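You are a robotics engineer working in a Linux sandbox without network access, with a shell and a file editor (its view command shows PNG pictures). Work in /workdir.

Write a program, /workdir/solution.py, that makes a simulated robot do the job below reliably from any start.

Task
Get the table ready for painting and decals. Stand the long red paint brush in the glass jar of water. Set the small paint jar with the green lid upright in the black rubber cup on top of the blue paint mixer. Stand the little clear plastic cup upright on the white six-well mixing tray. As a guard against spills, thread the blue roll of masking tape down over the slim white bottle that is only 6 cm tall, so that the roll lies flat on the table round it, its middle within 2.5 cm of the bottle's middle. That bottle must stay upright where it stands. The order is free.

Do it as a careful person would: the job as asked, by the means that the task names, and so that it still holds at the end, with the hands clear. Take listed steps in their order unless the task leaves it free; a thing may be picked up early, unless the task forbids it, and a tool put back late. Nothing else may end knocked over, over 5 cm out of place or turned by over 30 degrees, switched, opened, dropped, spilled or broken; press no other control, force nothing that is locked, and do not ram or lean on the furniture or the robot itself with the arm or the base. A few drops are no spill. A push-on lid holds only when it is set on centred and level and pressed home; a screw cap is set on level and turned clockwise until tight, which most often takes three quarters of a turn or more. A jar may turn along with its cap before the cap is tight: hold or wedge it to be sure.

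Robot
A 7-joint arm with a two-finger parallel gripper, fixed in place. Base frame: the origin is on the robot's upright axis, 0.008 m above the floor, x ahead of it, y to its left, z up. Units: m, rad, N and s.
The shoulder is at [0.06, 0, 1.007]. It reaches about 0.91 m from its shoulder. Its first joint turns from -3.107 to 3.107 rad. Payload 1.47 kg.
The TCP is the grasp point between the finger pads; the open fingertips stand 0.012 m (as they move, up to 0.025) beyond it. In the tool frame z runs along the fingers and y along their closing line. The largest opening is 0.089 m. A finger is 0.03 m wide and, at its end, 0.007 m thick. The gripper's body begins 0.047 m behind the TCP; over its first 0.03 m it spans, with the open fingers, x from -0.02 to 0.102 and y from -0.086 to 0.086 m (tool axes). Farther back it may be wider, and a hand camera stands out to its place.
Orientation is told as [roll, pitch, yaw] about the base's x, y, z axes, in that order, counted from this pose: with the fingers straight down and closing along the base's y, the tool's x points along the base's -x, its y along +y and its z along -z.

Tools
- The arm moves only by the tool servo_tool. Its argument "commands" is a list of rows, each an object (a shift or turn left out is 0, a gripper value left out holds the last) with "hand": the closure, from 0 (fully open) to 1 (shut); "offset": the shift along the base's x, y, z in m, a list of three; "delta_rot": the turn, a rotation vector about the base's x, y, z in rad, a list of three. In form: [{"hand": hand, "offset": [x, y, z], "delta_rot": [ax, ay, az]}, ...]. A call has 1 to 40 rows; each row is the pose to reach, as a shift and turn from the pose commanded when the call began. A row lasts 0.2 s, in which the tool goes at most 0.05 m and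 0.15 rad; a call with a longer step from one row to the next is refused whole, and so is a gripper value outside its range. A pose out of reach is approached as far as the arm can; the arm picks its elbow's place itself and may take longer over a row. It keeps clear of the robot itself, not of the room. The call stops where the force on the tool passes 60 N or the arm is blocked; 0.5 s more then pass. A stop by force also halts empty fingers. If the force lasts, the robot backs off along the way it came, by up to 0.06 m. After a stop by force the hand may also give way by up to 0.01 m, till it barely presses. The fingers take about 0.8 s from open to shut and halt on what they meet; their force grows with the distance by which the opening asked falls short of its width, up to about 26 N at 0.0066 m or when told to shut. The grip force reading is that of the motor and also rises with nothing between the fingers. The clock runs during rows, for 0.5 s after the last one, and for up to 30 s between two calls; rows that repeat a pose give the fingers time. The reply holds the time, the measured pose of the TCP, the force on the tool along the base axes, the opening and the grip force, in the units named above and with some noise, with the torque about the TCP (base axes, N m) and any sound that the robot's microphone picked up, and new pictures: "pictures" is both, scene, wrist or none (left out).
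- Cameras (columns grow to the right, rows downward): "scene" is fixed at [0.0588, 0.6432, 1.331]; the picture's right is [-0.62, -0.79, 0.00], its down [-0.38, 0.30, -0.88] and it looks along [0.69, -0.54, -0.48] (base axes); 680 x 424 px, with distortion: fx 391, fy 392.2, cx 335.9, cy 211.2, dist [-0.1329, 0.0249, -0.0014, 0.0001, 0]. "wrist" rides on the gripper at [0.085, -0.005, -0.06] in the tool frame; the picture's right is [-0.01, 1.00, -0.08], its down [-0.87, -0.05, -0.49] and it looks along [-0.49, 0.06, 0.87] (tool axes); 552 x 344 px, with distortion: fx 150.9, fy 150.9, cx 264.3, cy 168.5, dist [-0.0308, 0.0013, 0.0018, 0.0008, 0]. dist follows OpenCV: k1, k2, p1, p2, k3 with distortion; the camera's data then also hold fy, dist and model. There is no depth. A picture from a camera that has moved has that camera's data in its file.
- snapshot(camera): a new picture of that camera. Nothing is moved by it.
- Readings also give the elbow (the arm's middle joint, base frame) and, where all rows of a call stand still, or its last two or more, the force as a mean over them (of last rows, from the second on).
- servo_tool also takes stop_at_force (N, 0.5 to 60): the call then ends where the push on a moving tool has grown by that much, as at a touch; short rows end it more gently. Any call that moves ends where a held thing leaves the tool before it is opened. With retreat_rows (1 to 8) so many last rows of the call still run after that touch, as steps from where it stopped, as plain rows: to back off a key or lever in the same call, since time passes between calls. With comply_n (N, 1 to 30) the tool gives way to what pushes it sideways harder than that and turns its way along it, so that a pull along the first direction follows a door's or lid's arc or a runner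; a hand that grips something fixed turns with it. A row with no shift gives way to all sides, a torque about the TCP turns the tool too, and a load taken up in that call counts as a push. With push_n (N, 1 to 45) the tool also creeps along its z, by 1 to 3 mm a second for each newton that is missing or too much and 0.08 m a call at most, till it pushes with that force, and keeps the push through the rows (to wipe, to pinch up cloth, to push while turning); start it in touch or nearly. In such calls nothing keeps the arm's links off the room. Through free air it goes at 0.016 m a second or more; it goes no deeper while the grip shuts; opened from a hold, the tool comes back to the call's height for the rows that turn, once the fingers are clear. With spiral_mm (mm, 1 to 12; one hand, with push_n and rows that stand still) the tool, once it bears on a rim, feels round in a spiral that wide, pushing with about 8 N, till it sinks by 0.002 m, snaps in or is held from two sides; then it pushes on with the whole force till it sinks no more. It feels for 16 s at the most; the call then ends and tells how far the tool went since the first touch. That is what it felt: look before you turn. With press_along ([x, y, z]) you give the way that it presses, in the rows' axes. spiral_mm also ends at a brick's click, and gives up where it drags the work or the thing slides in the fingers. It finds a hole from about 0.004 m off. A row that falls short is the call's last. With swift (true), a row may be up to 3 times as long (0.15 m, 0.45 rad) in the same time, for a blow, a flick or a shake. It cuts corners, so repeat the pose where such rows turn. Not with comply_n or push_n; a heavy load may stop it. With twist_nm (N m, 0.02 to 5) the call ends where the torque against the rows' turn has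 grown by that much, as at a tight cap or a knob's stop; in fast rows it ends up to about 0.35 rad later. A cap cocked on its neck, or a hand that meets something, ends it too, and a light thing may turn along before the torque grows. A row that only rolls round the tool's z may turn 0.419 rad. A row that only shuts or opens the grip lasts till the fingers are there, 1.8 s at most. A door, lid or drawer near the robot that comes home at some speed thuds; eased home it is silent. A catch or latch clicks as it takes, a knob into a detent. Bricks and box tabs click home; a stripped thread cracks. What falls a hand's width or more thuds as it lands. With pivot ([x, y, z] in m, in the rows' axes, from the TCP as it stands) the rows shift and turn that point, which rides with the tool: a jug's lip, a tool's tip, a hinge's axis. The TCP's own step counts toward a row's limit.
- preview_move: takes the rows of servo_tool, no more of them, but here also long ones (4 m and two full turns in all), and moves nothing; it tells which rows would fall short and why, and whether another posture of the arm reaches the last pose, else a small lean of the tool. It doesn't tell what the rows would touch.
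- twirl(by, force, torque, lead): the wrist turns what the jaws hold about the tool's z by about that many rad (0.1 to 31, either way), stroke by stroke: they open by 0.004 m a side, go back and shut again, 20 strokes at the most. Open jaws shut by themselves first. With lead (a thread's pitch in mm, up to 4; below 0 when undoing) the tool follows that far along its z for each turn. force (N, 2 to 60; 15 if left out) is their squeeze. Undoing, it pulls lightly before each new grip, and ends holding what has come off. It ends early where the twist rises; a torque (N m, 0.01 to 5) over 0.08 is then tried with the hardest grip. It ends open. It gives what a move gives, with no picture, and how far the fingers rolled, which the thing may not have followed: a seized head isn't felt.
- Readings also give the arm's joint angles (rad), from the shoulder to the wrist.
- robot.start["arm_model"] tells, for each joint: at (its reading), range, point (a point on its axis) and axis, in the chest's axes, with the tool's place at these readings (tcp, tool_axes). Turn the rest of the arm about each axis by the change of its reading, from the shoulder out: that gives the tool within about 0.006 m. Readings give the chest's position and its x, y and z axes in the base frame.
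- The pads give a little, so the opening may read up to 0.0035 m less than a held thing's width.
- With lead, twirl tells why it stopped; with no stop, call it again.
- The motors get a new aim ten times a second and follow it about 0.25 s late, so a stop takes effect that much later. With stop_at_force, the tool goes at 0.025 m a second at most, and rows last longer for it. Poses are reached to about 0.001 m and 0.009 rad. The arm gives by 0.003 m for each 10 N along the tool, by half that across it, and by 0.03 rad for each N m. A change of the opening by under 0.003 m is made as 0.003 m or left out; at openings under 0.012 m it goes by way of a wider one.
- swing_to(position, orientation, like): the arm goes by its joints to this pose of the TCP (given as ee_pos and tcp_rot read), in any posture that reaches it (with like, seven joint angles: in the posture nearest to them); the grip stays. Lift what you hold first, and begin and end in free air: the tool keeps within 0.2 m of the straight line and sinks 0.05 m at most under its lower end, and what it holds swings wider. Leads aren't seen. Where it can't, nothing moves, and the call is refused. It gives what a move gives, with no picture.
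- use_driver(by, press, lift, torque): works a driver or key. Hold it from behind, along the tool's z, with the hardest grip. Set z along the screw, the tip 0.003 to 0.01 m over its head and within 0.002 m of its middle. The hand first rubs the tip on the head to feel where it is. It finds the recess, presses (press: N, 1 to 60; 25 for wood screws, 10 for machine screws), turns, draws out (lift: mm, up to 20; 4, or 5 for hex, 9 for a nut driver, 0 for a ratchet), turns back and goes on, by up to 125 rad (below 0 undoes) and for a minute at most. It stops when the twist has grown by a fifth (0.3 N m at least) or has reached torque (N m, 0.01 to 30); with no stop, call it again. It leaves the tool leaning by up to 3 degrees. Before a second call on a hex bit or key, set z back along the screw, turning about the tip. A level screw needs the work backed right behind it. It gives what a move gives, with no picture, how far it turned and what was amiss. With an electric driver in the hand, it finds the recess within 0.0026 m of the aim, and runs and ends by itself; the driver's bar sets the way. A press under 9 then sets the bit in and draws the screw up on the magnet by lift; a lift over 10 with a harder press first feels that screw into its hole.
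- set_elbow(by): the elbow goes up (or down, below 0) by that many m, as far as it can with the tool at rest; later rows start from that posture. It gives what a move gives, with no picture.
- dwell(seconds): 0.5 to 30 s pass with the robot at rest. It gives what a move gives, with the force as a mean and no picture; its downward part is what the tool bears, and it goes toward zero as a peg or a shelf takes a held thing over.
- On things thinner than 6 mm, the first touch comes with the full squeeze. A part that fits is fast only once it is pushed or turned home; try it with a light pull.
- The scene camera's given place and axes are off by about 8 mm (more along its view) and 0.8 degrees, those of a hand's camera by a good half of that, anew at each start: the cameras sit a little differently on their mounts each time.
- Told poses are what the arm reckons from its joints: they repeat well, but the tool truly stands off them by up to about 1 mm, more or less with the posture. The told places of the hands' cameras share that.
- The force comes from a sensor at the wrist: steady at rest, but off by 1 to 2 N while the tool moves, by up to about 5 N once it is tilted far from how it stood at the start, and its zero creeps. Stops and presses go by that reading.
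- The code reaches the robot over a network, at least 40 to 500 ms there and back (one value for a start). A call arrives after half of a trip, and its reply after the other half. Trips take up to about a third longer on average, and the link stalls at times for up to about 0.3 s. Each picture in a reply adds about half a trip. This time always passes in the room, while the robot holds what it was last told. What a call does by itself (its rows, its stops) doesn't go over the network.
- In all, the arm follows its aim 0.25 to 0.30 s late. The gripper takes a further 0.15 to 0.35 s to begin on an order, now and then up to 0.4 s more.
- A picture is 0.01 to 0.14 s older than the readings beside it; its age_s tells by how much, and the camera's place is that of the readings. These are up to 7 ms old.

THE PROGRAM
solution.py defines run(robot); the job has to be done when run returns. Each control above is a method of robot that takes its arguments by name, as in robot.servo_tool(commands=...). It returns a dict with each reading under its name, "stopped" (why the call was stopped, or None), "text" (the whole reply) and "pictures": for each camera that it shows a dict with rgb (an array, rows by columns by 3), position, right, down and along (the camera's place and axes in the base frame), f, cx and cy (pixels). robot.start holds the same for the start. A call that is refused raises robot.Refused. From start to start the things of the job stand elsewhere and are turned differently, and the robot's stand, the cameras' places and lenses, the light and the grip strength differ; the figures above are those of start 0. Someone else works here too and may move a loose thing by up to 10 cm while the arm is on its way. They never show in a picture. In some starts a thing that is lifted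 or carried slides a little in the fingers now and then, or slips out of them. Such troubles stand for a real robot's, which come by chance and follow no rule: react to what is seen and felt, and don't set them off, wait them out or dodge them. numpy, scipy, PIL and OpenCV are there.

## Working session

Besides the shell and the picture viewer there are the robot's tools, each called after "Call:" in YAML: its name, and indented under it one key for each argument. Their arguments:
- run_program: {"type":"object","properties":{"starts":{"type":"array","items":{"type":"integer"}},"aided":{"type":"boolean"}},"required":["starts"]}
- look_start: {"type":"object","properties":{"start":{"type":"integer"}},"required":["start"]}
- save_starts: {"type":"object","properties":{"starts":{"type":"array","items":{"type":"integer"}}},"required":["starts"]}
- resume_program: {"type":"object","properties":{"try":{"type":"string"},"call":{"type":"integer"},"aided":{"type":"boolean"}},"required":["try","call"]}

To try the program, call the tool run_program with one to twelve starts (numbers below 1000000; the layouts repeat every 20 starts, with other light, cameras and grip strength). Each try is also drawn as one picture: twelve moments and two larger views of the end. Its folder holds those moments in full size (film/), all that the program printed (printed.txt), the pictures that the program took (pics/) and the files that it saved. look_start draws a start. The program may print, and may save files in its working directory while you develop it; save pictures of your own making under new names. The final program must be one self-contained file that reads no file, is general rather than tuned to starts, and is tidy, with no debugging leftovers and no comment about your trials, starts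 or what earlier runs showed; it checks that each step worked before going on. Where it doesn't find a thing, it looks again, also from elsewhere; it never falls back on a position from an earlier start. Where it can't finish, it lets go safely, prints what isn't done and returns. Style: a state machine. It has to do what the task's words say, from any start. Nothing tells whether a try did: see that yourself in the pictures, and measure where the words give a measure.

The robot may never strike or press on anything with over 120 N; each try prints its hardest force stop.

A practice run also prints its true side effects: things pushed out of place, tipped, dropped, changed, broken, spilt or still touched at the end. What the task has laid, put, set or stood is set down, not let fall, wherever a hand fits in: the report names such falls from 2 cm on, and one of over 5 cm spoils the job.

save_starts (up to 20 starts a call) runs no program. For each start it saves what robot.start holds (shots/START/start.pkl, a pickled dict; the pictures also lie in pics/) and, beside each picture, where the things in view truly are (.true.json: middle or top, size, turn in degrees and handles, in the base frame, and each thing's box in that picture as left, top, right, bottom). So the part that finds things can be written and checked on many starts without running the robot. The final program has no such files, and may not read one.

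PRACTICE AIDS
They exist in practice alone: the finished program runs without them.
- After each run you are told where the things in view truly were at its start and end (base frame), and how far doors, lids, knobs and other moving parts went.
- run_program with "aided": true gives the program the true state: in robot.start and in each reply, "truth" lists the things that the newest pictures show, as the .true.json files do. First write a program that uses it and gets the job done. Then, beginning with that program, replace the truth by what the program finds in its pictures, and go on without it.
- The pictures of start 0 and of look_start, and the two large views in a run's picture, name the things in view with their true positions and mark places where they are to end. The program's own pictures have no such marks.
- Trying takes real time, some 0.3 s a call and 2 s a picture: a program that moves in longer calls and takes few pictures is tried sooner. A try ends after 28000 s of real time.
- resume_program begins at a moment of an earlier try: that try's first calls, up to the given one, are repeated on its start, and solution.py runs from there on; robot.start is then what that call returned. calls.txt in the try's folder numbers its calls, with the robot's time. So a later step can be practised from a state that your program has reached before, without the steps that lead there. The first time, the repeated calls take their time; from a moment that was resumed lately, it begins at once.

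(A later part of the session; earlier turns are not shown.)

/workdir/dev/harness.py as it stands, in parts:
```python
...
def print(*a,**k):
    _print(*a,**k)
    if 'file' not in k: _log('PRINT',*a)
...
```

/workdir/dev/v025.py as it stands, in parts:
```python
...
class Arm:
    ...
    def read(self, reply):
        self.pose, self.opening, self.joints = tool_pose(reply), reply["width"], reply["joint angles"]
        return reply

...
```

Call:
run_program:
  starts: [120,122,123,125,127,129,132,135,136,139]

```text
start 120: the program ran to its end; ended at 458 s after 203 calls; force stops 0; side effects: none; picture: runs/025_start120/film.png
truly, at the start (base frame, m): paint brush middle [0.379, 0.068, 0.755], turned 138.0 degrees; rinsing jar middle [0.735, 0.018, 0.793], turned -60.0 degrees; paint jar middle [0.535, 0.076, 0.772], turned -59.0 degrees; rubber cup of the mixer top [0.607, -0.027, 0.835], turned -49.0 degrees; mixing cup middle [0.335, 0.191, 0.771], turned 68.0 degrees; six-well mixing tray middle [0.665, 0.458, 0.757], turned -132.0 degrees; masking tape middle [0.433, 0.232, 0.764], turned -49.0 degrees; white work table top [0.27, 0.555, 0.752], turned -49.0 degrees; decal solution bottle middle [0.551, 0.203, 0.782], turned -49.0 degrees; bottle cap middle [0.551, 0.203, 0.81], turned -49.0 degrees; jar lid middle [0.535, 0.076, 0.79], turned -59.0 degrees; mixer cup middle [0.607, -0.027, 0.834], slid to -0.0 (shut 0.0, open 0.004); model seat middle [0.413, 0.319, 0.765], turned 127.0 degrees; jar lid middle [0.525, 0.34, 0.79], turned -34.0 degrees; model seat middle [0.432, 0.332, 0.765], turned 120.0 degrees; seat painting stick middle [0.421, 0.325, 0.753], turned 34.0 degrees
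truly, at the end (base frame, m): paint brush middle [0.753, 0.015, 0.826], turned 171.0 degrees; rinsing jar middle [0.735, 0.018, 0.793], turned -60.0 degrees; paint jar middle [0.606, -0.026, 0.855], turned -71.0 degrees; rubber cup of the mixer top [0.607, -0.027, 0.835], turned -49.0 degrees; mixing cup middle [0.653, 0.445, 0.781], turned -65.0 degrees; six-well mixing tray middle [0.665, 0.458, 0.757], turned -132.0 degrees; masking tape middle [0.553, 0.188, 0.764], turned -100.0 degrees; white work table top [0.27, 0.555, 0.752], turned -49.0 degrees; decal solution bottle middle [0.551, 0.203, 0.782], turned -49.0 degrees; jar lid middle [0.606, -0.026, 0.873], turned -71.0 degrees; bottle cap middle [0.551, 0.203, 0.81], turned -49.0 degrees; mixer cup middle [0.607, -0.027, 0.834], slid to -0.0 (shut 0.0, open 0.004); paint mixer middle [0.607, -0.027, 0.788], turned -49.0 degrees; mixer switch middle [0.58, -0.09, 0.784], turned to -14.0 degrees (shut -14.0, open 14.0); model seat middle [0.413, 0.319, 0.765], turned 127.0 degrees; jar lid middle [0.525, 0.34, 0.79], turned -34.0 degrees
truly, parts that move: mixer cup slides from 0 (shut) to 4 (open) mm: -0 at the start, -0 to -0 on the way, -0 at the end; mixer switch turns from -14 (shut) to 14 (open) degrees: -14 at the start, -14 to -14 on the way, -14 at the end; nipper handle turns from 0 (shut) to 19 (open) degrees: -0 at the start, -0 to -0 on the way, -0 at the end; desk lamp switch slides from 0 (shut) to 2 (open) mm: -0 at the start, -0 to -0 on the way, -0 at the end
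align: stopped in row 5: the held thing left the tool; the commanded pose is now the measured one
align: stopped in row 7: the held thing left the tool; the commanded pose is now the measured one
lift: stopped in row 2: the held thing left the tool; the commanded pose is now the measured one

start 122: the program ran to its end; ended at 335 s after 167 calls; force stops 0; side effects: none; picture: runs/025_start122/film.png
truly, at the start (base frame, m): paint brush middle [0.315, -0.249, 0.765], turned 80.0 degrees; rinsing jar middle [0.481, -0.598, 0.803], turned -95.0 degrees; paint jar middle [0.37, -0.401, 0.782], turned -108.0 degrees; rubber cup of the mixer top [0.361, -0.521, 0.845], turned -93.0 degrees; mixing cup middle [0.283, -0.144, 0.78], turned -140.0 degrees; six-well mixing tray middle [0.692, -0.207, 0.767], turned -90.0 degrees; masking tape middle [0.418, -0.214, 0.774], turned -93.0 degrees; white work table top [0.528, 0.131, 0.762], turned -93.0 degrees; decal solution bottle middle [0.482, -0.317, 0.792], turned -93.0 degrees; mixer cup middle [0.361, -0.521, 0.843], slid to -0.0 (shut 0.0, open 0.004); mixer switch middle [0.298, -0.547, 0.793], turned to -14.0 degrees (shut -14.0, open 14.0); jar lid middle [0.37, -0.401, 0.8], turned -108.0 degrees; paint mixer middle [0.361, -0.521, 0.798], turned -93.0 degrees; paint mixer plug middle [0.41, -0.722, 0.902], turned 177.0 degrees; bottle cap middle [0.482, -0.317, 0.82], turned -93.0 degrees; paint mixer cord middle [0.407, -0.665, 0.791]
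truly, at the end (base frame, m): paint brush middle [0.489, -0.614, 0.836], turned 120.0 degrees; rinsing jar middle [0.481, -0.598, 0.803], turned -95.0 degrees; paint jar middle [0.361, -0.52, 0.865], turned -96.0 degrees; rubber cup of the mixer top [0.361, -0.521, 0.844], turned -93.0 degrees; mixing cup middle [0.692, -0.227, 0.79], turned 12.0 degrees; six-well mixing tray middle [0.692, -0.207, 0.767], turned -90.0 degrees; masking tape middle [0.491, -0.303, 0.774], turned -89.0 degrees; white work table top [0.528, 0.131, 0.762], turned -93.0 degrees; decal solution bottle middle [0.482, -0.317, 0.792], turned -93.0 degrees; bottle cap middle [0.482, -0.317, 0.82], turned -93.0 degrees; jar lid middle [0.361, -0.52, 0.882], turned -96.0 degrees; model seat middle [0.443, -0.132, 0.774], turned 84.0 degrees; mixer cup middle [0.361, -0.521, 0.843], slid to -0.0 (shut 0.0, open 0.004); model seat middle [0.465, -0.136, 0.774], turned 77.0 degrees; seat painting stick middle [0.453, -0.134, 0.763], turned -9.0 degrees; model seat middle [0.488, -0.14, 0.774], turned 82.0 degrees
truly, parts that move: mixer cup slides from 0 (shut) to 4 (open) mm: -0 at the start, -0 to 0.6 on the way, -0 at the end; mixer switch turns from -14 (shut) to 14 (open) degrees: -14 at the start, -14 to -14 on the way, -14 at the end; nipper handle turns from 0 (shut) to 19 (open) degrees: -0 at the start, -0 to -0 on the way, -0 at the end; desk lamp switch slides from 0 (shut) to 2 (open) mm: -0 at the start, -0 to -0 on the way, -0 at the end
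approach: the arm fell short
let_go: the arm fell short
approach: the arm fell short
let_go: the arm fell short
lift: stopped in row 2: the held thing left the tool; the commanded pose is now the measured one

start 123: the program ran to its end; ended at 270 s after 130 calls; force stops 0; side effects: none; picture: runs/025_start123/film.png
truly, at the start (base frame, m): paint brush middle [0.507, 0.094, 0.77], turned -28.0 degrees; rinsing jar middle [0.811, 0.102, 0.808], turned -49.0 degrees; paint jar middle [0.574, 0.141, 0.788], turned -46.0 degrees; rubber cup of the mixer top [0.678, 0.051, 0.85], turned -40.0 degrees; mixing cup middle [0.409, 0.182, 0.786], turned 67.0 degrees; six-well mixing tray middle [0.594, 0.492, 0.772], turned -147.0 degrees; masking tape middle [0.466, 0.281, 0.78], turned -40.0 degrees; white work table top [0.256, 0.575, 0.767], turned -40.0 degrees; decal solution bottle middle [0.588, 0.27, 0.798], turned -40.0 degrees; brush cap middle [0.268, 0.494, 0.806], turned 24.0 degrees; half-round file middle [0.228, 0.391, 0.772], turned -84.0 degrees; front seat base middle [0.268, 0.375, 0.773], turned 57.0 degrees; front seat base middle [0.3, 0.311, 0.773], turned 22.0 degrees; leaf of the pointed tweezers middle [0.171, 0.455, 0.774], turned to -0.0 degrees (shut 0.0, open 1.0); spare wheel carrier middle [0.245, 0.434, 0.771], turned -40.0 degrees; rear seat base middle [0.188, 0.452, 0.771], turned -50.0 degrees
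truly, at the end (base frame, m): paint brush middle [0.829, 0.103, 0.842], turned 178.0 degrees; rinsing jar middle [0.811, 0.102, 0.808], turned -49.0 degrees; paint jar middle [0.676, 0.051, 0.871], turned -58.0 degrees; rubber cup of the mixer top [0.678, 0.051, 0.85], turned -40.0 degrees; mixing cup middle [0.579, 0.482, 0.796], turned 44.0 degrees; six-well mixing tray middle [0.594, 0.492, 0.772], turned -147.0 degrees; masking tape middle [0.595, 0.253, 0.78], turned -41.0 degrees; white work table top [0.256, 0.575, 0.767], turned -40.0 degrees; decal solution bottle middle [0.588, 0.27, 0.798], turned -40.0 degrees; bottle cap middle [0.588, 0.27, 0.825], turned -40.0 degrees; jar lid middle [0.676, 0.051, 0.888], turned -58.0 degrees; mixer cup middle [0.678, 0.051, 0.849], slid to -0.0 (shut 0.0, open 0.004); model seat middle [0.416, 0.349, 0.78], turned 137.0 degrees; front seat base middle [0.3, 0.311, 0.773], turned 22.0 degrees; seat painting stick middle [0.423, 0.356, 0.768], turned 44.0 degrees; model seat middle [0.432, 0.365, 0.78], turned 130.0 degrees
truly, parts that move: leaf of the pointed tweezers turns from 0 (shut) to 1 (open) degrees: -0 at the start, -0 to -0 on the way, -0 at the end; nipper handle turns from 0 (shut) to 19 (open) degrees: -0 at the start, -0 to -0 on the way, -0 at the end; mixer cup slides from 0 (shut) to 4 (open) mm: -0 at the start, -0 to 0.4 on the way, -0 at the end; mixer switch turns from -14 (shut) to 14 (open) degrees: -14 at the start, -14 to -14 on the way, -14 at the end; desk lamp switch slides from 0 (shut) to 2 (open) mm: -0 at the start, -0 to -0 on the way, -0 at the end

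start 125: the program ran to its end; ended at 305 s after 137 calls; force stops 0; side effects: none; picture: runs/025_start125/film.png
truly, at the start (base frame, m): paint brush middle [0.45, 0.034, 0.773], turned 139.0 degrees; rinsing jar middle [0.764, -0.032, 0.811], turned -37.0 degrees; paint jar middle [0.544, 0.046, 0.79], turned -44.0 degrees; rubber cup of the mixer top [0.63, -0.058, 0.853], turned -50.0 degrees; mixing cup middle [0.338, 0.137, 0.789], turned -29.0 degrees; six-well mixing tray middle [0.678, 0.379, 0.775], turned -138.0 degrees; masking tape middle [0.463, 0.206, 0.783], turned -50.0 degrees; white work table top [0.308, 0.532, 0.77], turned -50.0 degrees; decal solution bottle middle [0.58, 0.174, 0.8], turned -50.0 degrees; jar lid middle [0.557, 0.311, 0.808], turned -35.0 degrees; bottle cap middle [0.58, 0.174, 0.828], turned -50.0 degrees; model seat middle [0.431, 0.293, 0.783], turned 127.0 degrees; model seat middle [0.414, 0.278, 0.783], turned 134.0 degrees; model seat middle [0.448, 0.308, 0.783], turned 132.0 degrees; model seat middle [0.466, 0.324, 0.783], turned 136.0 degrees; seat painting stick middle [0.421, 0.285, 0.771], turned 41.0 degrees
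truly, at the end (base frame, m): paint brush middle [0.782, -0.036, 0.845], turned 160.0 degrees; rinsing jar middle [0.764, -0.032, 0.811], turned -37.0 degrees; paint jar middle [0.63, -0.057, 0.873], turned -45.0 degrees; rubber cup of the mixer top [0.63, -0.058, 0.853], turned -50.0 degrees; mixing cup middle [0.692, 0.39, 0.799], turned 127.0 degrees; six-well mixing tray middle [0.678, 0.379, 0.775], turned -138.0 degrees; masking tape middle [0.581, 0.155, 0.783], turned -79.0 degrees; white work table top [0.308, 0.532, 0.77], turned -50.0 degrees; decal solution bottle middle [0.58, 0.174, 0.8], turned -50.0 degrees; bottle cap middle [0.58, 0.174, 0.828], turned -50.0 degrees; jar lid middle [0.63, -0.057, 0.891], turned -45.0 degrees; mixer cup middle [0.63, -0.058, 0.852], slid to -0.0 (shut 0.0, open 0.004); model seat middle [0.414, 0.278, 0.783], turned 134.0 degrees; paint mixer middle [0.63, -0.058, 0.806], turned -50.0 degrees; model seat middle [0.431, 0.293, 0.783], turned 127.0 degrees; seat painting stick middle [0.421, 0.285, 0.771], turned 41.0 degrees
truly, parts that move: nipper handle turns from 0 (shut) to 19 (open) degrees: -0 at the start, -0 to -0 on the way, -0 at the end; mixer cup slides from 0 (shut) to 4 (open) mm: -0 at the start, -0 to 0.5 on the way, -0 at the end; mixer switch turns from -14 (shut) to 14 (open) degrees: -14 at the start, -14 to -14 on the way, -14 at the end; desk lamp switch slides from 0 (shut) to 2 (open) mm: -0 at the start, -0 to -0 on the way, -0 at the end

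start 127: the program ran to its end; ended at 273 s after 129 calls; force stops 0; side effects: none; picture: runs/025_start127/film.png
truly, at the start (base frame, m): paint brush middle [0.466, 0.094, 0.765], turned -44.0 degrees; rinsing jar middle [0.748, 0.114, 0.803], turned -29.0 degrees; paint jar middle [0.539, 0.14, 0.782], turned -31.0 degrees; rubber cup of the mixer top [0.627, 0.06, 0.845], turned -42.0 degrees; mixing cup middle [0.46, 0.178, 0.781], turned -60.0 degrees; six-well mixing tray middle [0.569, 0.552, 0.767], turned 64.0 degrees; masking tape middle [0.423, 0.297, 0.775], turned -42.0 degrees; decal solution bottle middle [0.545, 0.282, 0.792], turned -42.0 degrees; jar lid middle [0.539, 0.14, 0.8], turned -31.0 degrees; mixer cup middle [0.627, 0.06, 0.844], slid to -0.0 (shut 0.0, open 0.004); paint mixer middle [0.627, 0.06, 0.798], turned -42.0 degrees; bottle cap middle [0.545, 0.282, 0.82], turned -42.0 degrees
truly, at the end (base frame, m): paint brush middle [0.766, 0.113, 0.836], turned 176.0 degrees; rinsing jar middle [0.748, 0.114, 0.803], turned -29.0 degrees; paint jar middle [0.626, 0.059, 0.865], turned -31.0 degrees; rubber cup of the mixer top [0.627, 0.06, 0.845], turned -42.0 degrees; mixing cup middle [0.576, 0.569, 0.791], turned -84.0 degrees; six-well mixing tray middle [0.569, 0.553, 0.767], turned 64.0 degrees; masking tape middle [0.553, 0.266, 0.775], turned -55.0 degrees; white work table top [0.223, 0.598, 0.762], turned -42.0 degrees; decal solution bottle middle [0.545, 0.282, 0.792], turned -42.0 degrees; jar lid middle [0.626, 0.059, 0.883], turned -31.0 degrees; bottle cap middle [0.545, 0.282, 0.82], turned -42.0 degrees; mixer cup middle [0.627, 0.06, 0.844], slid to -0.0 (shut 0.0, open 0.004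); paint mixer middle [0.627, 0.06, 0.798], turned -42.0 degrees; model seat middle [0.375, 0.367, 0.775], turned 135.0 degrees; mixer switch middle [0.608, -0.006, 0.794], turned to -14.0 degrees (shut -14.0, open 14.0); model seat middle [0.392, 0.383, 0.775], turned 128.0 degrees
truly, parts that move: mixer cup slides from 0 (shut) to 4 (open) mm: -0 at the start, -0 to 0.2 on the way, -0 at the end; mixer switch turns from -14 (shut) to 14 (open) degrees: -14 at the start, -14 to -14 on the way, -14 at the end; nipper handle turns from 0 (shut) to 19 (open) degrees: -0 at the start, -0 to -0 on the way, -0 at the end; desk lamp switch slides from 0 (shut) to 2 (open) mm: -0 at the start, -0 to -0 on the way, -0 at the end

start 129: the program ran to its end; ended at 271 s after 133 calls; force stops 0; side effects: none; picture: runs/025_start129/film.png
truly, at the start (base frame, m): paint brush middle [0.333, 0.3, 0.763], turned -19.0 degrees; rinsing jar middle [0.558, 0.478, 0.8], turned -19.0 degrees; paint jar middle [0.376, 0.377, 0.78], turned 1.0 degrees; rubber cup of the mixer top [0.492, 0.357, 0.842], turned -5.0 degrees; mixing cup middle [0.093, 0.301, 0.778], turned -155.0 degrees; six-well mixing tray middle [0.227, 0.722, 0.764], turned -114.0 degrees; masking tape middle [0.186, 0.421, 0.771], turned -5.0 degrees; decal solution bottle middle [0.291, 0.483, 0.79], turned -5.0 degrees; mixer cup middle [0.492, 0.357, 0.841], slid to -0.0 (shut 0.0, open 0.004); jar lid middle [0.376, 0.377, 0.797], turned 1.0 degrees; paint mixer middle [0.492, 0.357, 0.796], turned -5.0 degrees; bottle cap middle [0.291, 0.483, 0.817], turned -5.0 degrees; paint mixer plug middle [0.694, 0.401, 0.899], turned -95.0 degrees
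truly, at the end (base frame, m): paint brush middle [0.574, 0.486, 0.834], turned -149.0 degrees; rinsing jar middle [0.558, 0.478, 0.8], turned -19.0 degrees; paint jar middle [0.491, 0.356, 0.863], turned 1.0 degrees; rubber cup of the mixer top [0.492, 0.357, 0.842], turned -5.0 degrees; mixing cup middle [0.234, 0.738, 0.788], turned -23.0 degrees; six-well mixing tray middle [0.227, 0.722, 0.764], turned -114.0 degrees; masking tape middle [0.278, 0.484, 0.771], turned 20.0 degrees; white work table top [-0.156, 0.539, 0.759], turned -5.0 degrees; decal solution bottle middle [0.291, 0.483, 0.79], turned -5.0 degrees; bottle cap middle [0.291, 0.483, 0.817], turned -5.0 degrees; jar lid middle [0.491, 0.356, 0.88], turned 1.0 degrees; mixer cup middle [0.492, 0.357, 0.841], slid to -0.0 (shut 0.0, open 0.004); paint mixer middle [0.492, 0.357, 0.796], turned -5.0 degrees; mixer switch middle [0.517, 0.293, 0.791], turned to -14.0 degrees (shut -14.0, open 14.0); model seat middle [0.104, 0.475, 0.772], turned 179.0 degrees; jar lid middle [0.177, 0.562, 0.797], turned 10.0 degrees
truly, parts that move: mixer cup slides from 0 (shut) to 4 (open) mm: -0 at the start, -0 to 0.2 on the way, -0 at the end; mixer switch turns from -14 (shut) to 14 (open) degrees: -14 at the start, -14 to -14 on the way, -14 at the end; nipper handle turns from 0 (shut) to 19 (open) degrees: -0 at the start, -0 to -0 on the way, -0 at the end; desk lamp switch slides from 0 (shut) to 2 (open) mm: -0 at the start, -0 to -0 on the way, -0 at the end

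start 132: the program ran to its end; ended at 258 s after 131 calls; force stops 0; side effects: none; picture: runs/025_start132/film.png
truly, at the start (base frame, m): paint brush middle [0.242, 0.3, 0.767], turned 156.0 degrees; rinsing jar middle [0.482, 0.532, 0.805], turned 11.0 degrees; paint jar middle [0.299, 0.416, 0.785], turned -14.0 degrees; rubber cup of the mixer top [0.425, 0.395, 0.847], turned 1.0 degrees; mixing cup middle [0.041, 0.335, 0.783], turned -107.0 degrees; six-well mixing tray middle [-0.014, 0.737, 0.769], turned -38.0 degrees; masking tape middle [0.114, 0.431, 0.777], turned 1.0 degrees; decal solution bottle middle [0.213, 0.502, 0.795], turned 1.0 degrees; mixer cup middle [0.425, 0.395, 0.846], slid to -0.0 (shut 0.0, open 0.004); jar lid middle [0.299, 0.416, 0.802], turned -14.0 degrees; bottle cap middle [0.213, 0.502, 0.822], turned 1.0 degrees; paint mixer middle [0.425, 0.395, 0.801], turned 1.0 degrees; mixer switch middle [0.455, 0.334, 0.796], turned to -14.0 degrees (shut -14.0, open 14.0); desk lamp middle [0.394, 0.621, 0.992], turned -49.0 degrees; jar lid middle [0.092, 0.571, 0.802], turned 16.0 degrees; paint mixer plug middle [0.622, 0.457, 0.904], turned -89.0 degrees
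truly, at the end (base frame, m): paint brush middle [0.495, 0.544, 0.839], turned -134.0 degrees; rinsing jar middle [0.482, 0.532, 0.805], turned 11.0 degrees; paint jar middle [0.424, 0.394, 0.867], turned -26.0 degrees; rubber cup of the mixer top [0.425, 0.395, 0.847], turned 1.0 degrees; mixing cup middle [-0.027, 0.748, 0.793], turned -47.0 degrees; six-well mixing tray middle [-0.014, 0.737, 0.769], turned -38.0 degrees; masking tape middle [0.23, 0.496, 0.777], turned -24.0 degrees; white work table top [-0.237, 0.517, 0.764], turned 1.0 degrees; decal solution bottle middle [0.213, 0.502, 0.795], turned 1.0 degrees; bottle cap middle [0.213, 0.502, 0.822], turned 1.0 degrees; jar lid middle [0.424, 0.394, 0.885], turned -26.0 degrees; mixer cup middle [0.425, 0.395, 0.846], slid to -0.0 (shut 0.0, open 0.004); paint mixer middle [0.425, 0.395, 0.801], turned 1.0 degrees; mixer switch middle [0.455, 0.334, 0.796], turned to -14.0 degrees (shut -14.0, open 14.0); model seat middle [0.031, 0.45, 0.777], turned 178.0 degrees; model seat middle [0.033, 0.473, 0.777], turned 171.0 degrees
truly, parts that move: mixer cup slides from 0 (shut) to 4 (open) mm: -0 at the start, -0 to -0 on the way, -0 at the end; mixer switch turns from -14 (shut) to 14 (open) degrees: -14 at the start, -14 to -14 on the way, -14 at the end; nipper handle turns from 0 (shut) to 19 (open) degrees: -0 at the start, -0 to -0 on the way, -0 at the end; desk lamp switch slides from 0 (shut) to 2 (open) mm: -0 at the start, -0 to -0 on the way, -0 at the end

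start 135: the program ran to its end; ended at 271 s after 131 calls; force stops 0; side effects: none; picture: runs/025_start135/film.png
truly, at the start (base frame, m): paint brush middle [0.298, -0.249, 0.77], turned 115.0 degrees; rinsing jar middle [0.516, -0.547, 0.807], turned -92.0 degrees; paint jar middle [0.392, -0.35, 0.787], turned -77.0 degrees; rubber cup of the mixer top [0.396, -0.482, 0.849], turned -90.0 degrees; mixing cup middle [0.405, -0.297, 0.785], turned 110.0 degrees; six-well mixing tray middle [0.709, -0.063, 0.771], turned -107.0 degrees; masking tape middle [0.436, -0.172, 0.779], turned -90.0 degrees; decal solution bottle middle [0.506, -0.272, 0.797], turned -90.0 degrees; mixer cup middle [0.396, -0.482, 0.848], slid to -0.0 (shut 0.0, open 0.004); jar lid middle [0.392, -0.35, 0.804], turned -77.0 degrees; paint mixer middle [0.396, -0.482, 0.803], turned -90.0 degrees; paint mixer plug middle [0.456, -0.68, 0.906], turned 180.0 degrees
truly, at the end (base frame, m): paint brush middle [0.523, -0.563, 0.841], turned 126.0 degrees; rinsing jar middle [0.516, -0.547, 0.807], turned -92.0 degrees; paint jar middle [0.395, -0.48, 0.87], turned -41.0 degrees; rubber cup of the mixer top [0.396, -0.482, 0.849], turned -90.0 degrees; mixing cup middle [0.714, -0.046, 0.795], turned -166.0 degrees; six-well mixing tray middle [0.709, -0.063, 0.771], turned -107.0 degrees; masking tape middle [0.495, -0.285, 0.779], turned -114.0 degrees; white work table top [0.526, 0.178, 0.766], turned -90.0 degrees; decal solution bottle middle [0.506, -0.272, 0.797], turned -90.0 degrees; bottle cap middle [0.506, -0.272, 0.824], turned -90.0 degrees; jar lid middle [0.395, -0.48, 0.887], turned -41.0 degrees; mixer cup middle [0.396, -0.482, 0.848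], slid to -0.0 (shut 0.0, open 0.004); model seat middle [0.456, -0.089, 0.779], turned 87.0 degrees; model seat middle [0.479, -0.091, 0.779], turned 80.0 degrees; seat painting stick middle [0.466, -0.09, 0.767], turned -6.0 degrees; model seat middle [0.502, -0.094, 0.779], turned 85.0 degrees
truly, parts that move: mixer cup slides from 0 (shut) to 4 (open) mm: -0 at the start, -0 to -0 on the way, -0 at the end; mixer switch turns from -14 (shut) to 14 (open) degrees: -14 at the start, -14 to -14 on the way, -14 at the end; nipper handle turns from 0 (shut) to 19 (open) degrees: -0 at the start, -0 to -0 on the way, -0 at the end; desk lamp switch slides from 0 (shut) to 2 (open) mm: -0 at the start, -0 to -0 on the way, -0 at the end

start 136: the program ran to its end; ended at 270 s after 131 calls; force stops 0; side effects: none; picture: runs/025_start136/film.png
truly, at the start (base frame, m): paint brush middle [0.214, 0.337, 0.772], turned -167.0 degrees; rinsing jar middle [0.501, 0.561, 0.81], turned 21.0 degrees; paint jar middle [0.325, 0.436, 0.79], turned -12.0 degrees; rubber cup of the mixer top [0.455, 0.429, 0.852], turned 5.0 degrees; mixing cup middle [0.084, 0.337, 0.788], turned -166.0 degrees; six-well mixing tray middle [0.095, 0.684, 0.774], turned 15.0 degrees; masking tape middle [0.142, 0.44, 0.781], turned 5.0 degrees; white work table top [-0.215, 0.498, 0.769], turned 5.0 degrees; decal solution bottle middle [0.235, 0.519, 0.8], turned 5.0 degrees; front seat base middle [0.004, 0.343, 0.775], turned 67.0 degrees; model seat middle [0.058, 0.453, 0.782], turned -178.0 degrees; nipper handle middle [-0.007, 0.428, 0.776], turned to -0.0 degrees (shut 0.0, open 19.0); brush cap middle [-0.149, 0.449, 0.808], turned 69.0 degrees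; sprue nippers middle [-0.038, 0.413, 0.776], turned 5.0 degrees; model seat middle [0.058, 0.476, 0.782], turned 175.0 degrees; seat painting stick middle [0.058, 0.463, 0.77], turned 89.0 degrees
truly, at the end (base frame, m): paint brush middle [0.513, 0.573, 0.844], turned -134.0 degrees; rinsing jar middle [0.501, 0.561, 0.81], turned 21.0 degrees; paint jar middle [0.453, 0.428, 0.872], turned -24.0 degrees; rubber cup of the mixer top [0.455, 0.429, 0.852], turned 5.0 degrees; mixing cup middle [0.113, 0.688, 0.798], turned 134.0 degrees; six-well mixing tray middle [0.095, 0.684, 0.774], turned 15.0 degrees; masking tape middle [0.247, 0.514, 0.781], turned -10.0 degrees; white work table top [-0.215, 0.498, 0.769], turned 5.0 degrees; decal solution bottle middle [0.235, 0.519, 0.8], turned 5.0 degrees; bottle cap middle [0.235, 0.519, 0.827], turned 5.0 degrees; jar lid middle [0.453, 0.428, 0.89], turned -24.0 degrees; mixer cup middle [0.455, 0.429, 0.851], slid to -0.0 (shut 0.0, open 0.004); model seat middle [0.058, 0.453, 0.782], turned -178.0 degrees; model seat middle [0.058, 0.476, 0.782], turned 175.0 degrees; seat painting stick middle [0.058, 0.463, 0.77], turned 89.0 degrees; paint mixer middle [0.455, 0.429, 0.806], turned 5.0 degrees
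truly, parts that move: nipper handle turns from 0 (shut) to 19 (open) degrees: -0 at the start, -0 to -0 on the way, -0 at the end; mixer cup slides from 0 (shut) to 4 (open) mm: -0 at the start, -0 to 0.2 on the way, -0 at the end; mixer switch turns from -14 (shut) to 14 (open) degrees: -14 at the start, -14 to -14 on the way, -14 at the end; desk lamp switch slides from 0 (shut) to 2 (open) mm: -0 at the start, -0 to -0 on the way, -0 at the end

start 139: the program ran to its end; ended at 282 s after 124 calls; force stops 0; side effects: none; picture: runs/025_start139/film.png
truly, at the start (base frame, m): paint brush middle [0.368, 0.173, 0.764], turned 141.0 degrees; rinsing jar middle [0.781, -0.011, 0.802], turned -47.0 degrees; paint jar middle [0.549, 0.059, 0.782], turned -59.0 degrees; rubber cup of the mixer top [0.636, -0.045, 0.844], turned -51.0 degrees; mixing cup middle [0.518, 0.109, 0.78], turned 111.0 degrees; six-well mixing tray middle [0.688, 0.376, 0.766], turned 42.0 degrees; masking tape middle [0.472, 0.221, 0.774], turned -51.0 degrees; white work table top [0.322, 0.55, 0.761], turned -51.0 degrees; decal solution bottle middle [0.589, 0.188, 0.792], turned -51.0 degrees; brush cap middle [0.319, 0.469, 0.8], turned 13.0 degrees; cement bottle middle [0.319, 0.469, 0.79], turned 13.0 degrees; spare wheel carrier middle [0.284, 0.414, 0.765], turned -51.0 degrees; rear seat base middle [0.232, 0.443, 0.765], turned -61.0 degrees; leaf of the pointed tweezers middle [0.216, 0.449, 0.768], turned to -0.0 degrees (shut 0.0, open 1.0); pointed tweezers middle [0.221, 0.446, 0.768], turned -70.0 degrees; model truck body middle [0.254, 0.532, 0.775], turned -23.0 degrees
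truly, at the end (base frame, m): paint brush middle [0.798, -0.018, 0.836], turned 167.0 degrees; rinsing jar middle [0.781, -0.011, 0.802], turned -47.0 degrees; paint jar middle [0.635, -0.043, 0.865], turned -11.0 degrees; rubber cup of the mixer top [0.636, -0.045, 0.844], turned -51.0 degrees; mixing cup middle [0.701, 0.388, 0.79], turned 87.0 degrees; six-well mixing tray middle [0.688, 0.376, 0.766], turned 42.0 degrees; masking tape middle [0.592, 0.172, 0.774], turned -64.0 degrees; white work table top [0.322, 0.55, 0.761], turned -51.0 degrees; decal solution bottle middle [0.589, 0.188, 0.792], turned -51.0 degrees; bottle cap middle [0.589, 0.188, 0.819], turned -51.0 degrees; jar lid middle [0.635, -0.043, 0.882], turned -11.0 degrees; mixer cup middle [0.636, -0.045, 0.843], slid to -0.0 (shut 0.0, open 0.004); paint mixer middle [0.636, -0.045, 0.798], turned -51.0 degrees; model seat middle [0.436, 0.298, 0.774], turned 126.0 degrees; model seat middle [0.455, 0.311, 0.774], turned 119.0 degrees; mixer switch middle [0.607, -0.107, 0.793], turned to -14.0 degrees (shut -14.0, open 14.0)
truly, parts that move: leaf of the pointed tweezers turns from 0 (shut) to 1 (open) degrees: -0 at the start, -0 to -0 on the way, -0 at the end; nipper handle turns from 0 (shut) to 19 (open) degrees: -0 at the start, -0 to -0 on the way, -0 at the end; mixer cup slides from 0 (shut) to 4 (open) mm: -0 at the start, -0 to -0 on the way, -0 at the end; mixer switch turns from -14 (shut) to 14 (open) degrees: -14 at the start, -14 to -14 on the way, -14 at the end; desk lamp switch slides from 0 (shut) to 2 (open) mm: -0 at the start, -0 to -0 on the way, -0 at the end
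```

```bash
cd /workdir && cmp solution.py dev/v025.py && echo same && wc -l solution.py && python3 -c "import ast;ast.parse(open('solution.py').read());print('parses')" && grep -nE "open\(|truth|pickle|imwrite|imread|np\.load|np\.save|TODO|debug" solution.py; ls runs | tail -12; for s in 120 122; do echo == $s; ls runs/025_start$s; cat runs/025_start$s/printed.txt | head -60; done
```

```text
same
1432 solution.py
parses
023_start27
024_start27
025_start120
025_start122
025_start123
025_start125
025_start127
025_start129
025_start132
025_start135
025_start136
025_start139
== 120
calls.txt
film
film.png
pics
printed.txt
solution.py
align: stopped in row 5: the held thing left the tool; the commanded pose is now the measured one
align: stopped in row 7: the held thing left the tool; the commanded pose is now the measured one
lift: stopped in row 2: the held thing left the tool; the commanded pose is now the measured one
== 122
calls.txt
film
film.png
pics
printed.txt
solution.py
approach: the arm fell short
let_go: the arm fell short
approach: the arm fell short
let_go: the arm fell short
lift: stopped in row 2: the held thing left the tool; the commanded pose is now the measured one
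```

View /workdir/runs/025_start120/film.png

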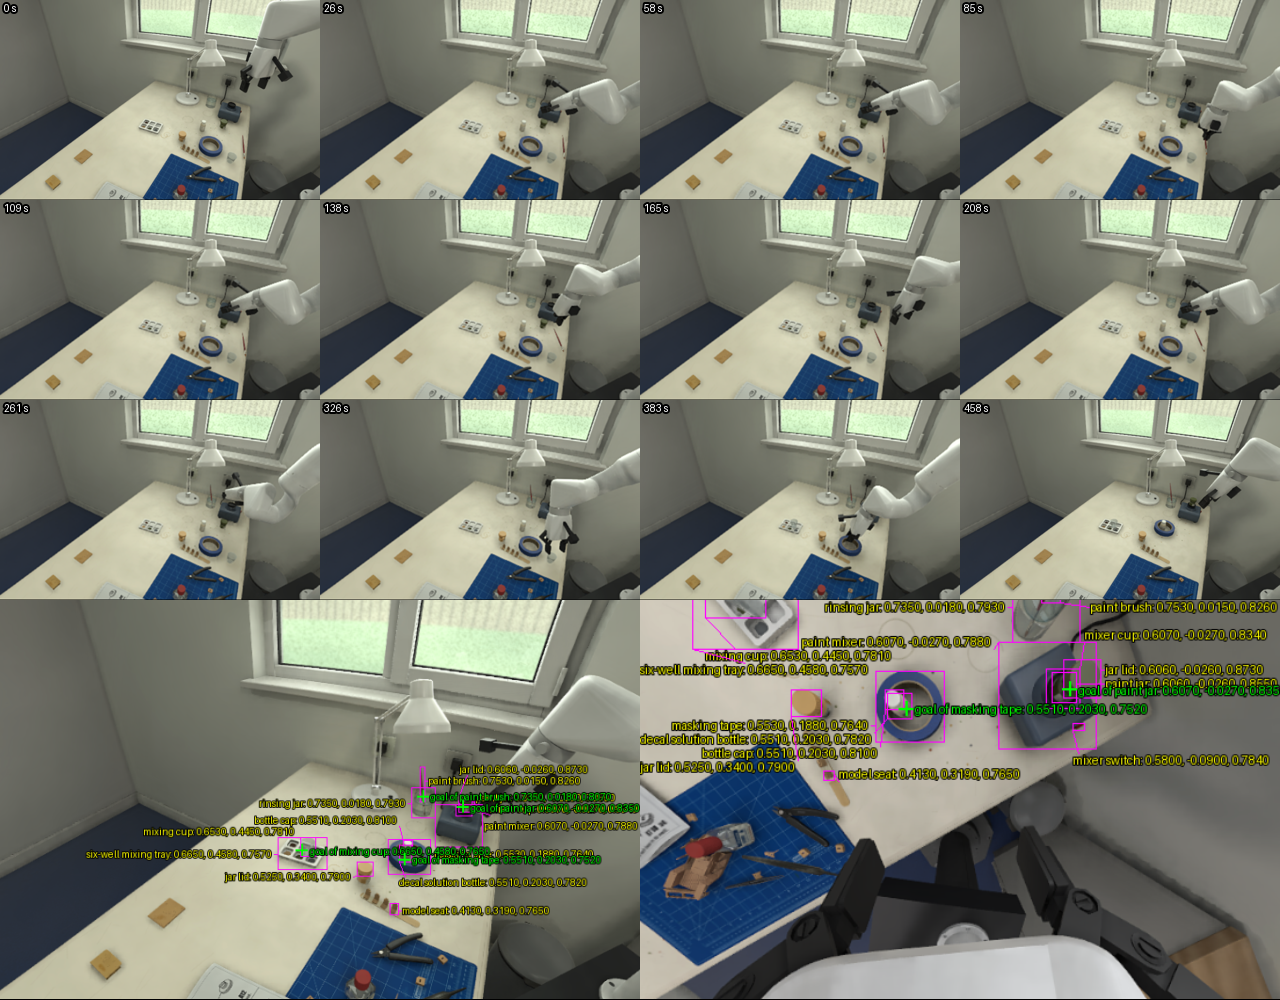

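View /workdir/runs/025_start122/film.png

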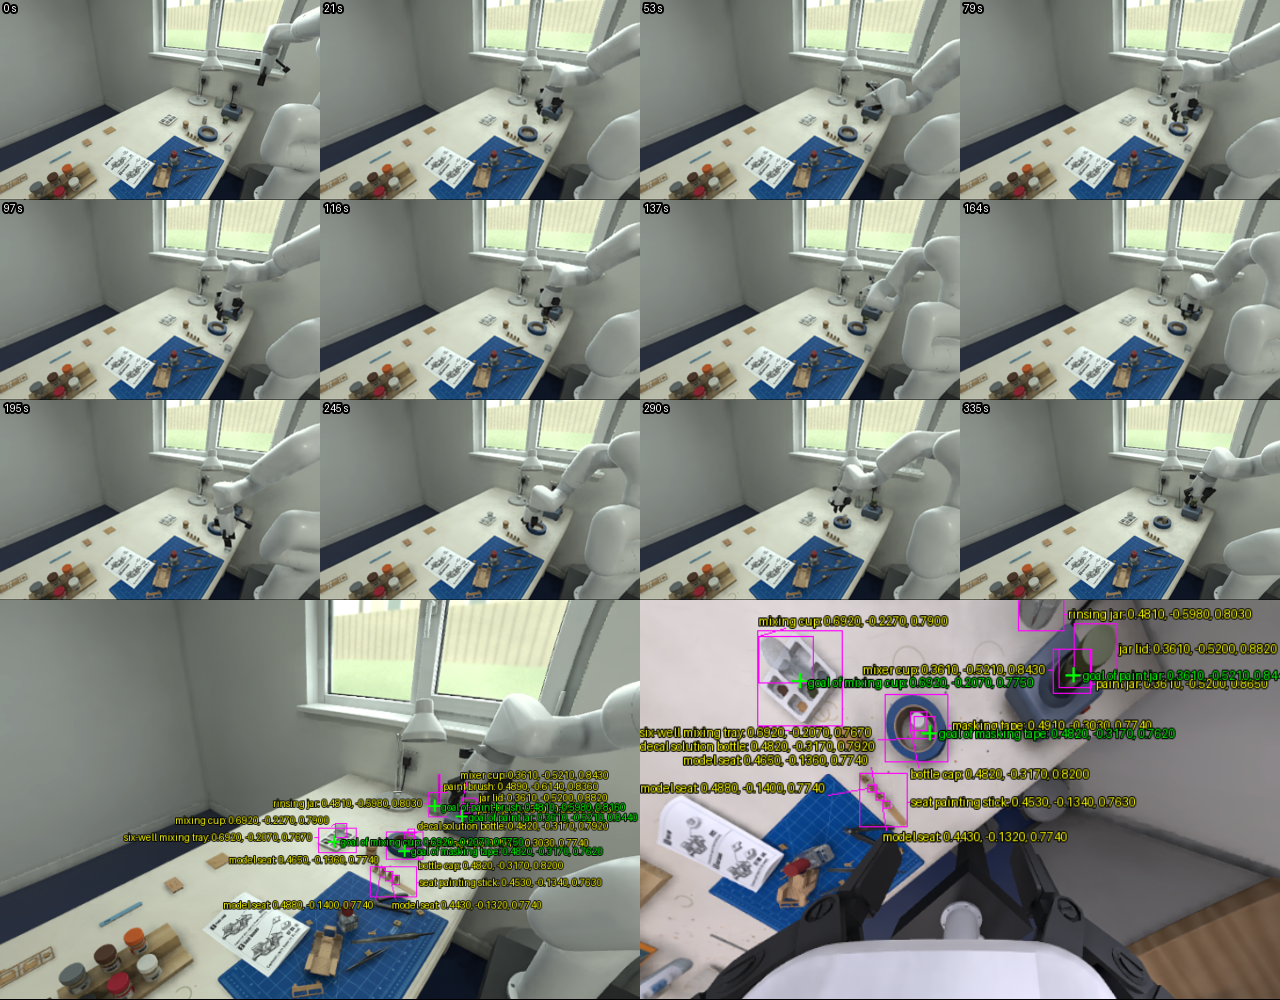

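```bash
cd /workdir && for s in 120 122; do echo == $s; wc -l runs/025_start$s/calls.txt; grep -nE "left the tool|short|stopped" runs/025_start$s/calls.txt | head -30; head -5 runs/025_start$s/calls.txt; done; for d in runs/025_start*; do cmp $d/solution.py solution.py && echo "$d same, printed: $(wc -l < $d/printed.txt)"; done
```

```text
== 120
203 runs/025_start120/calls.txt
1 3.8 s swing_to
2 4.9 s servo_tool
3 8.3 s swing_to
4 9.4 s servo_tool
5 12.7 s swing_to
== 122
167 runs/025_start122/calls.txt
1 3.0 s swing_to
2 3.8 s servo_tool
3 7.0 s swing_to
4 7.8 s servo_tool
5 10.8 s swing_to
runs/025_start120 same, printed: 3
runs/025_start122 same, printed: 5
runs/025_start123 same, printed: 0
runs/025_start125 same, printed: 0
runs/025_start127 same, printed: 0
runs/025_start129 same, printed: 0
runs/025_start132 same, printed: 0
runs/025_start135 same, printed: 0
runs/025_start136 same, printed: 0
runs/025_start139 same, printed: 0
```

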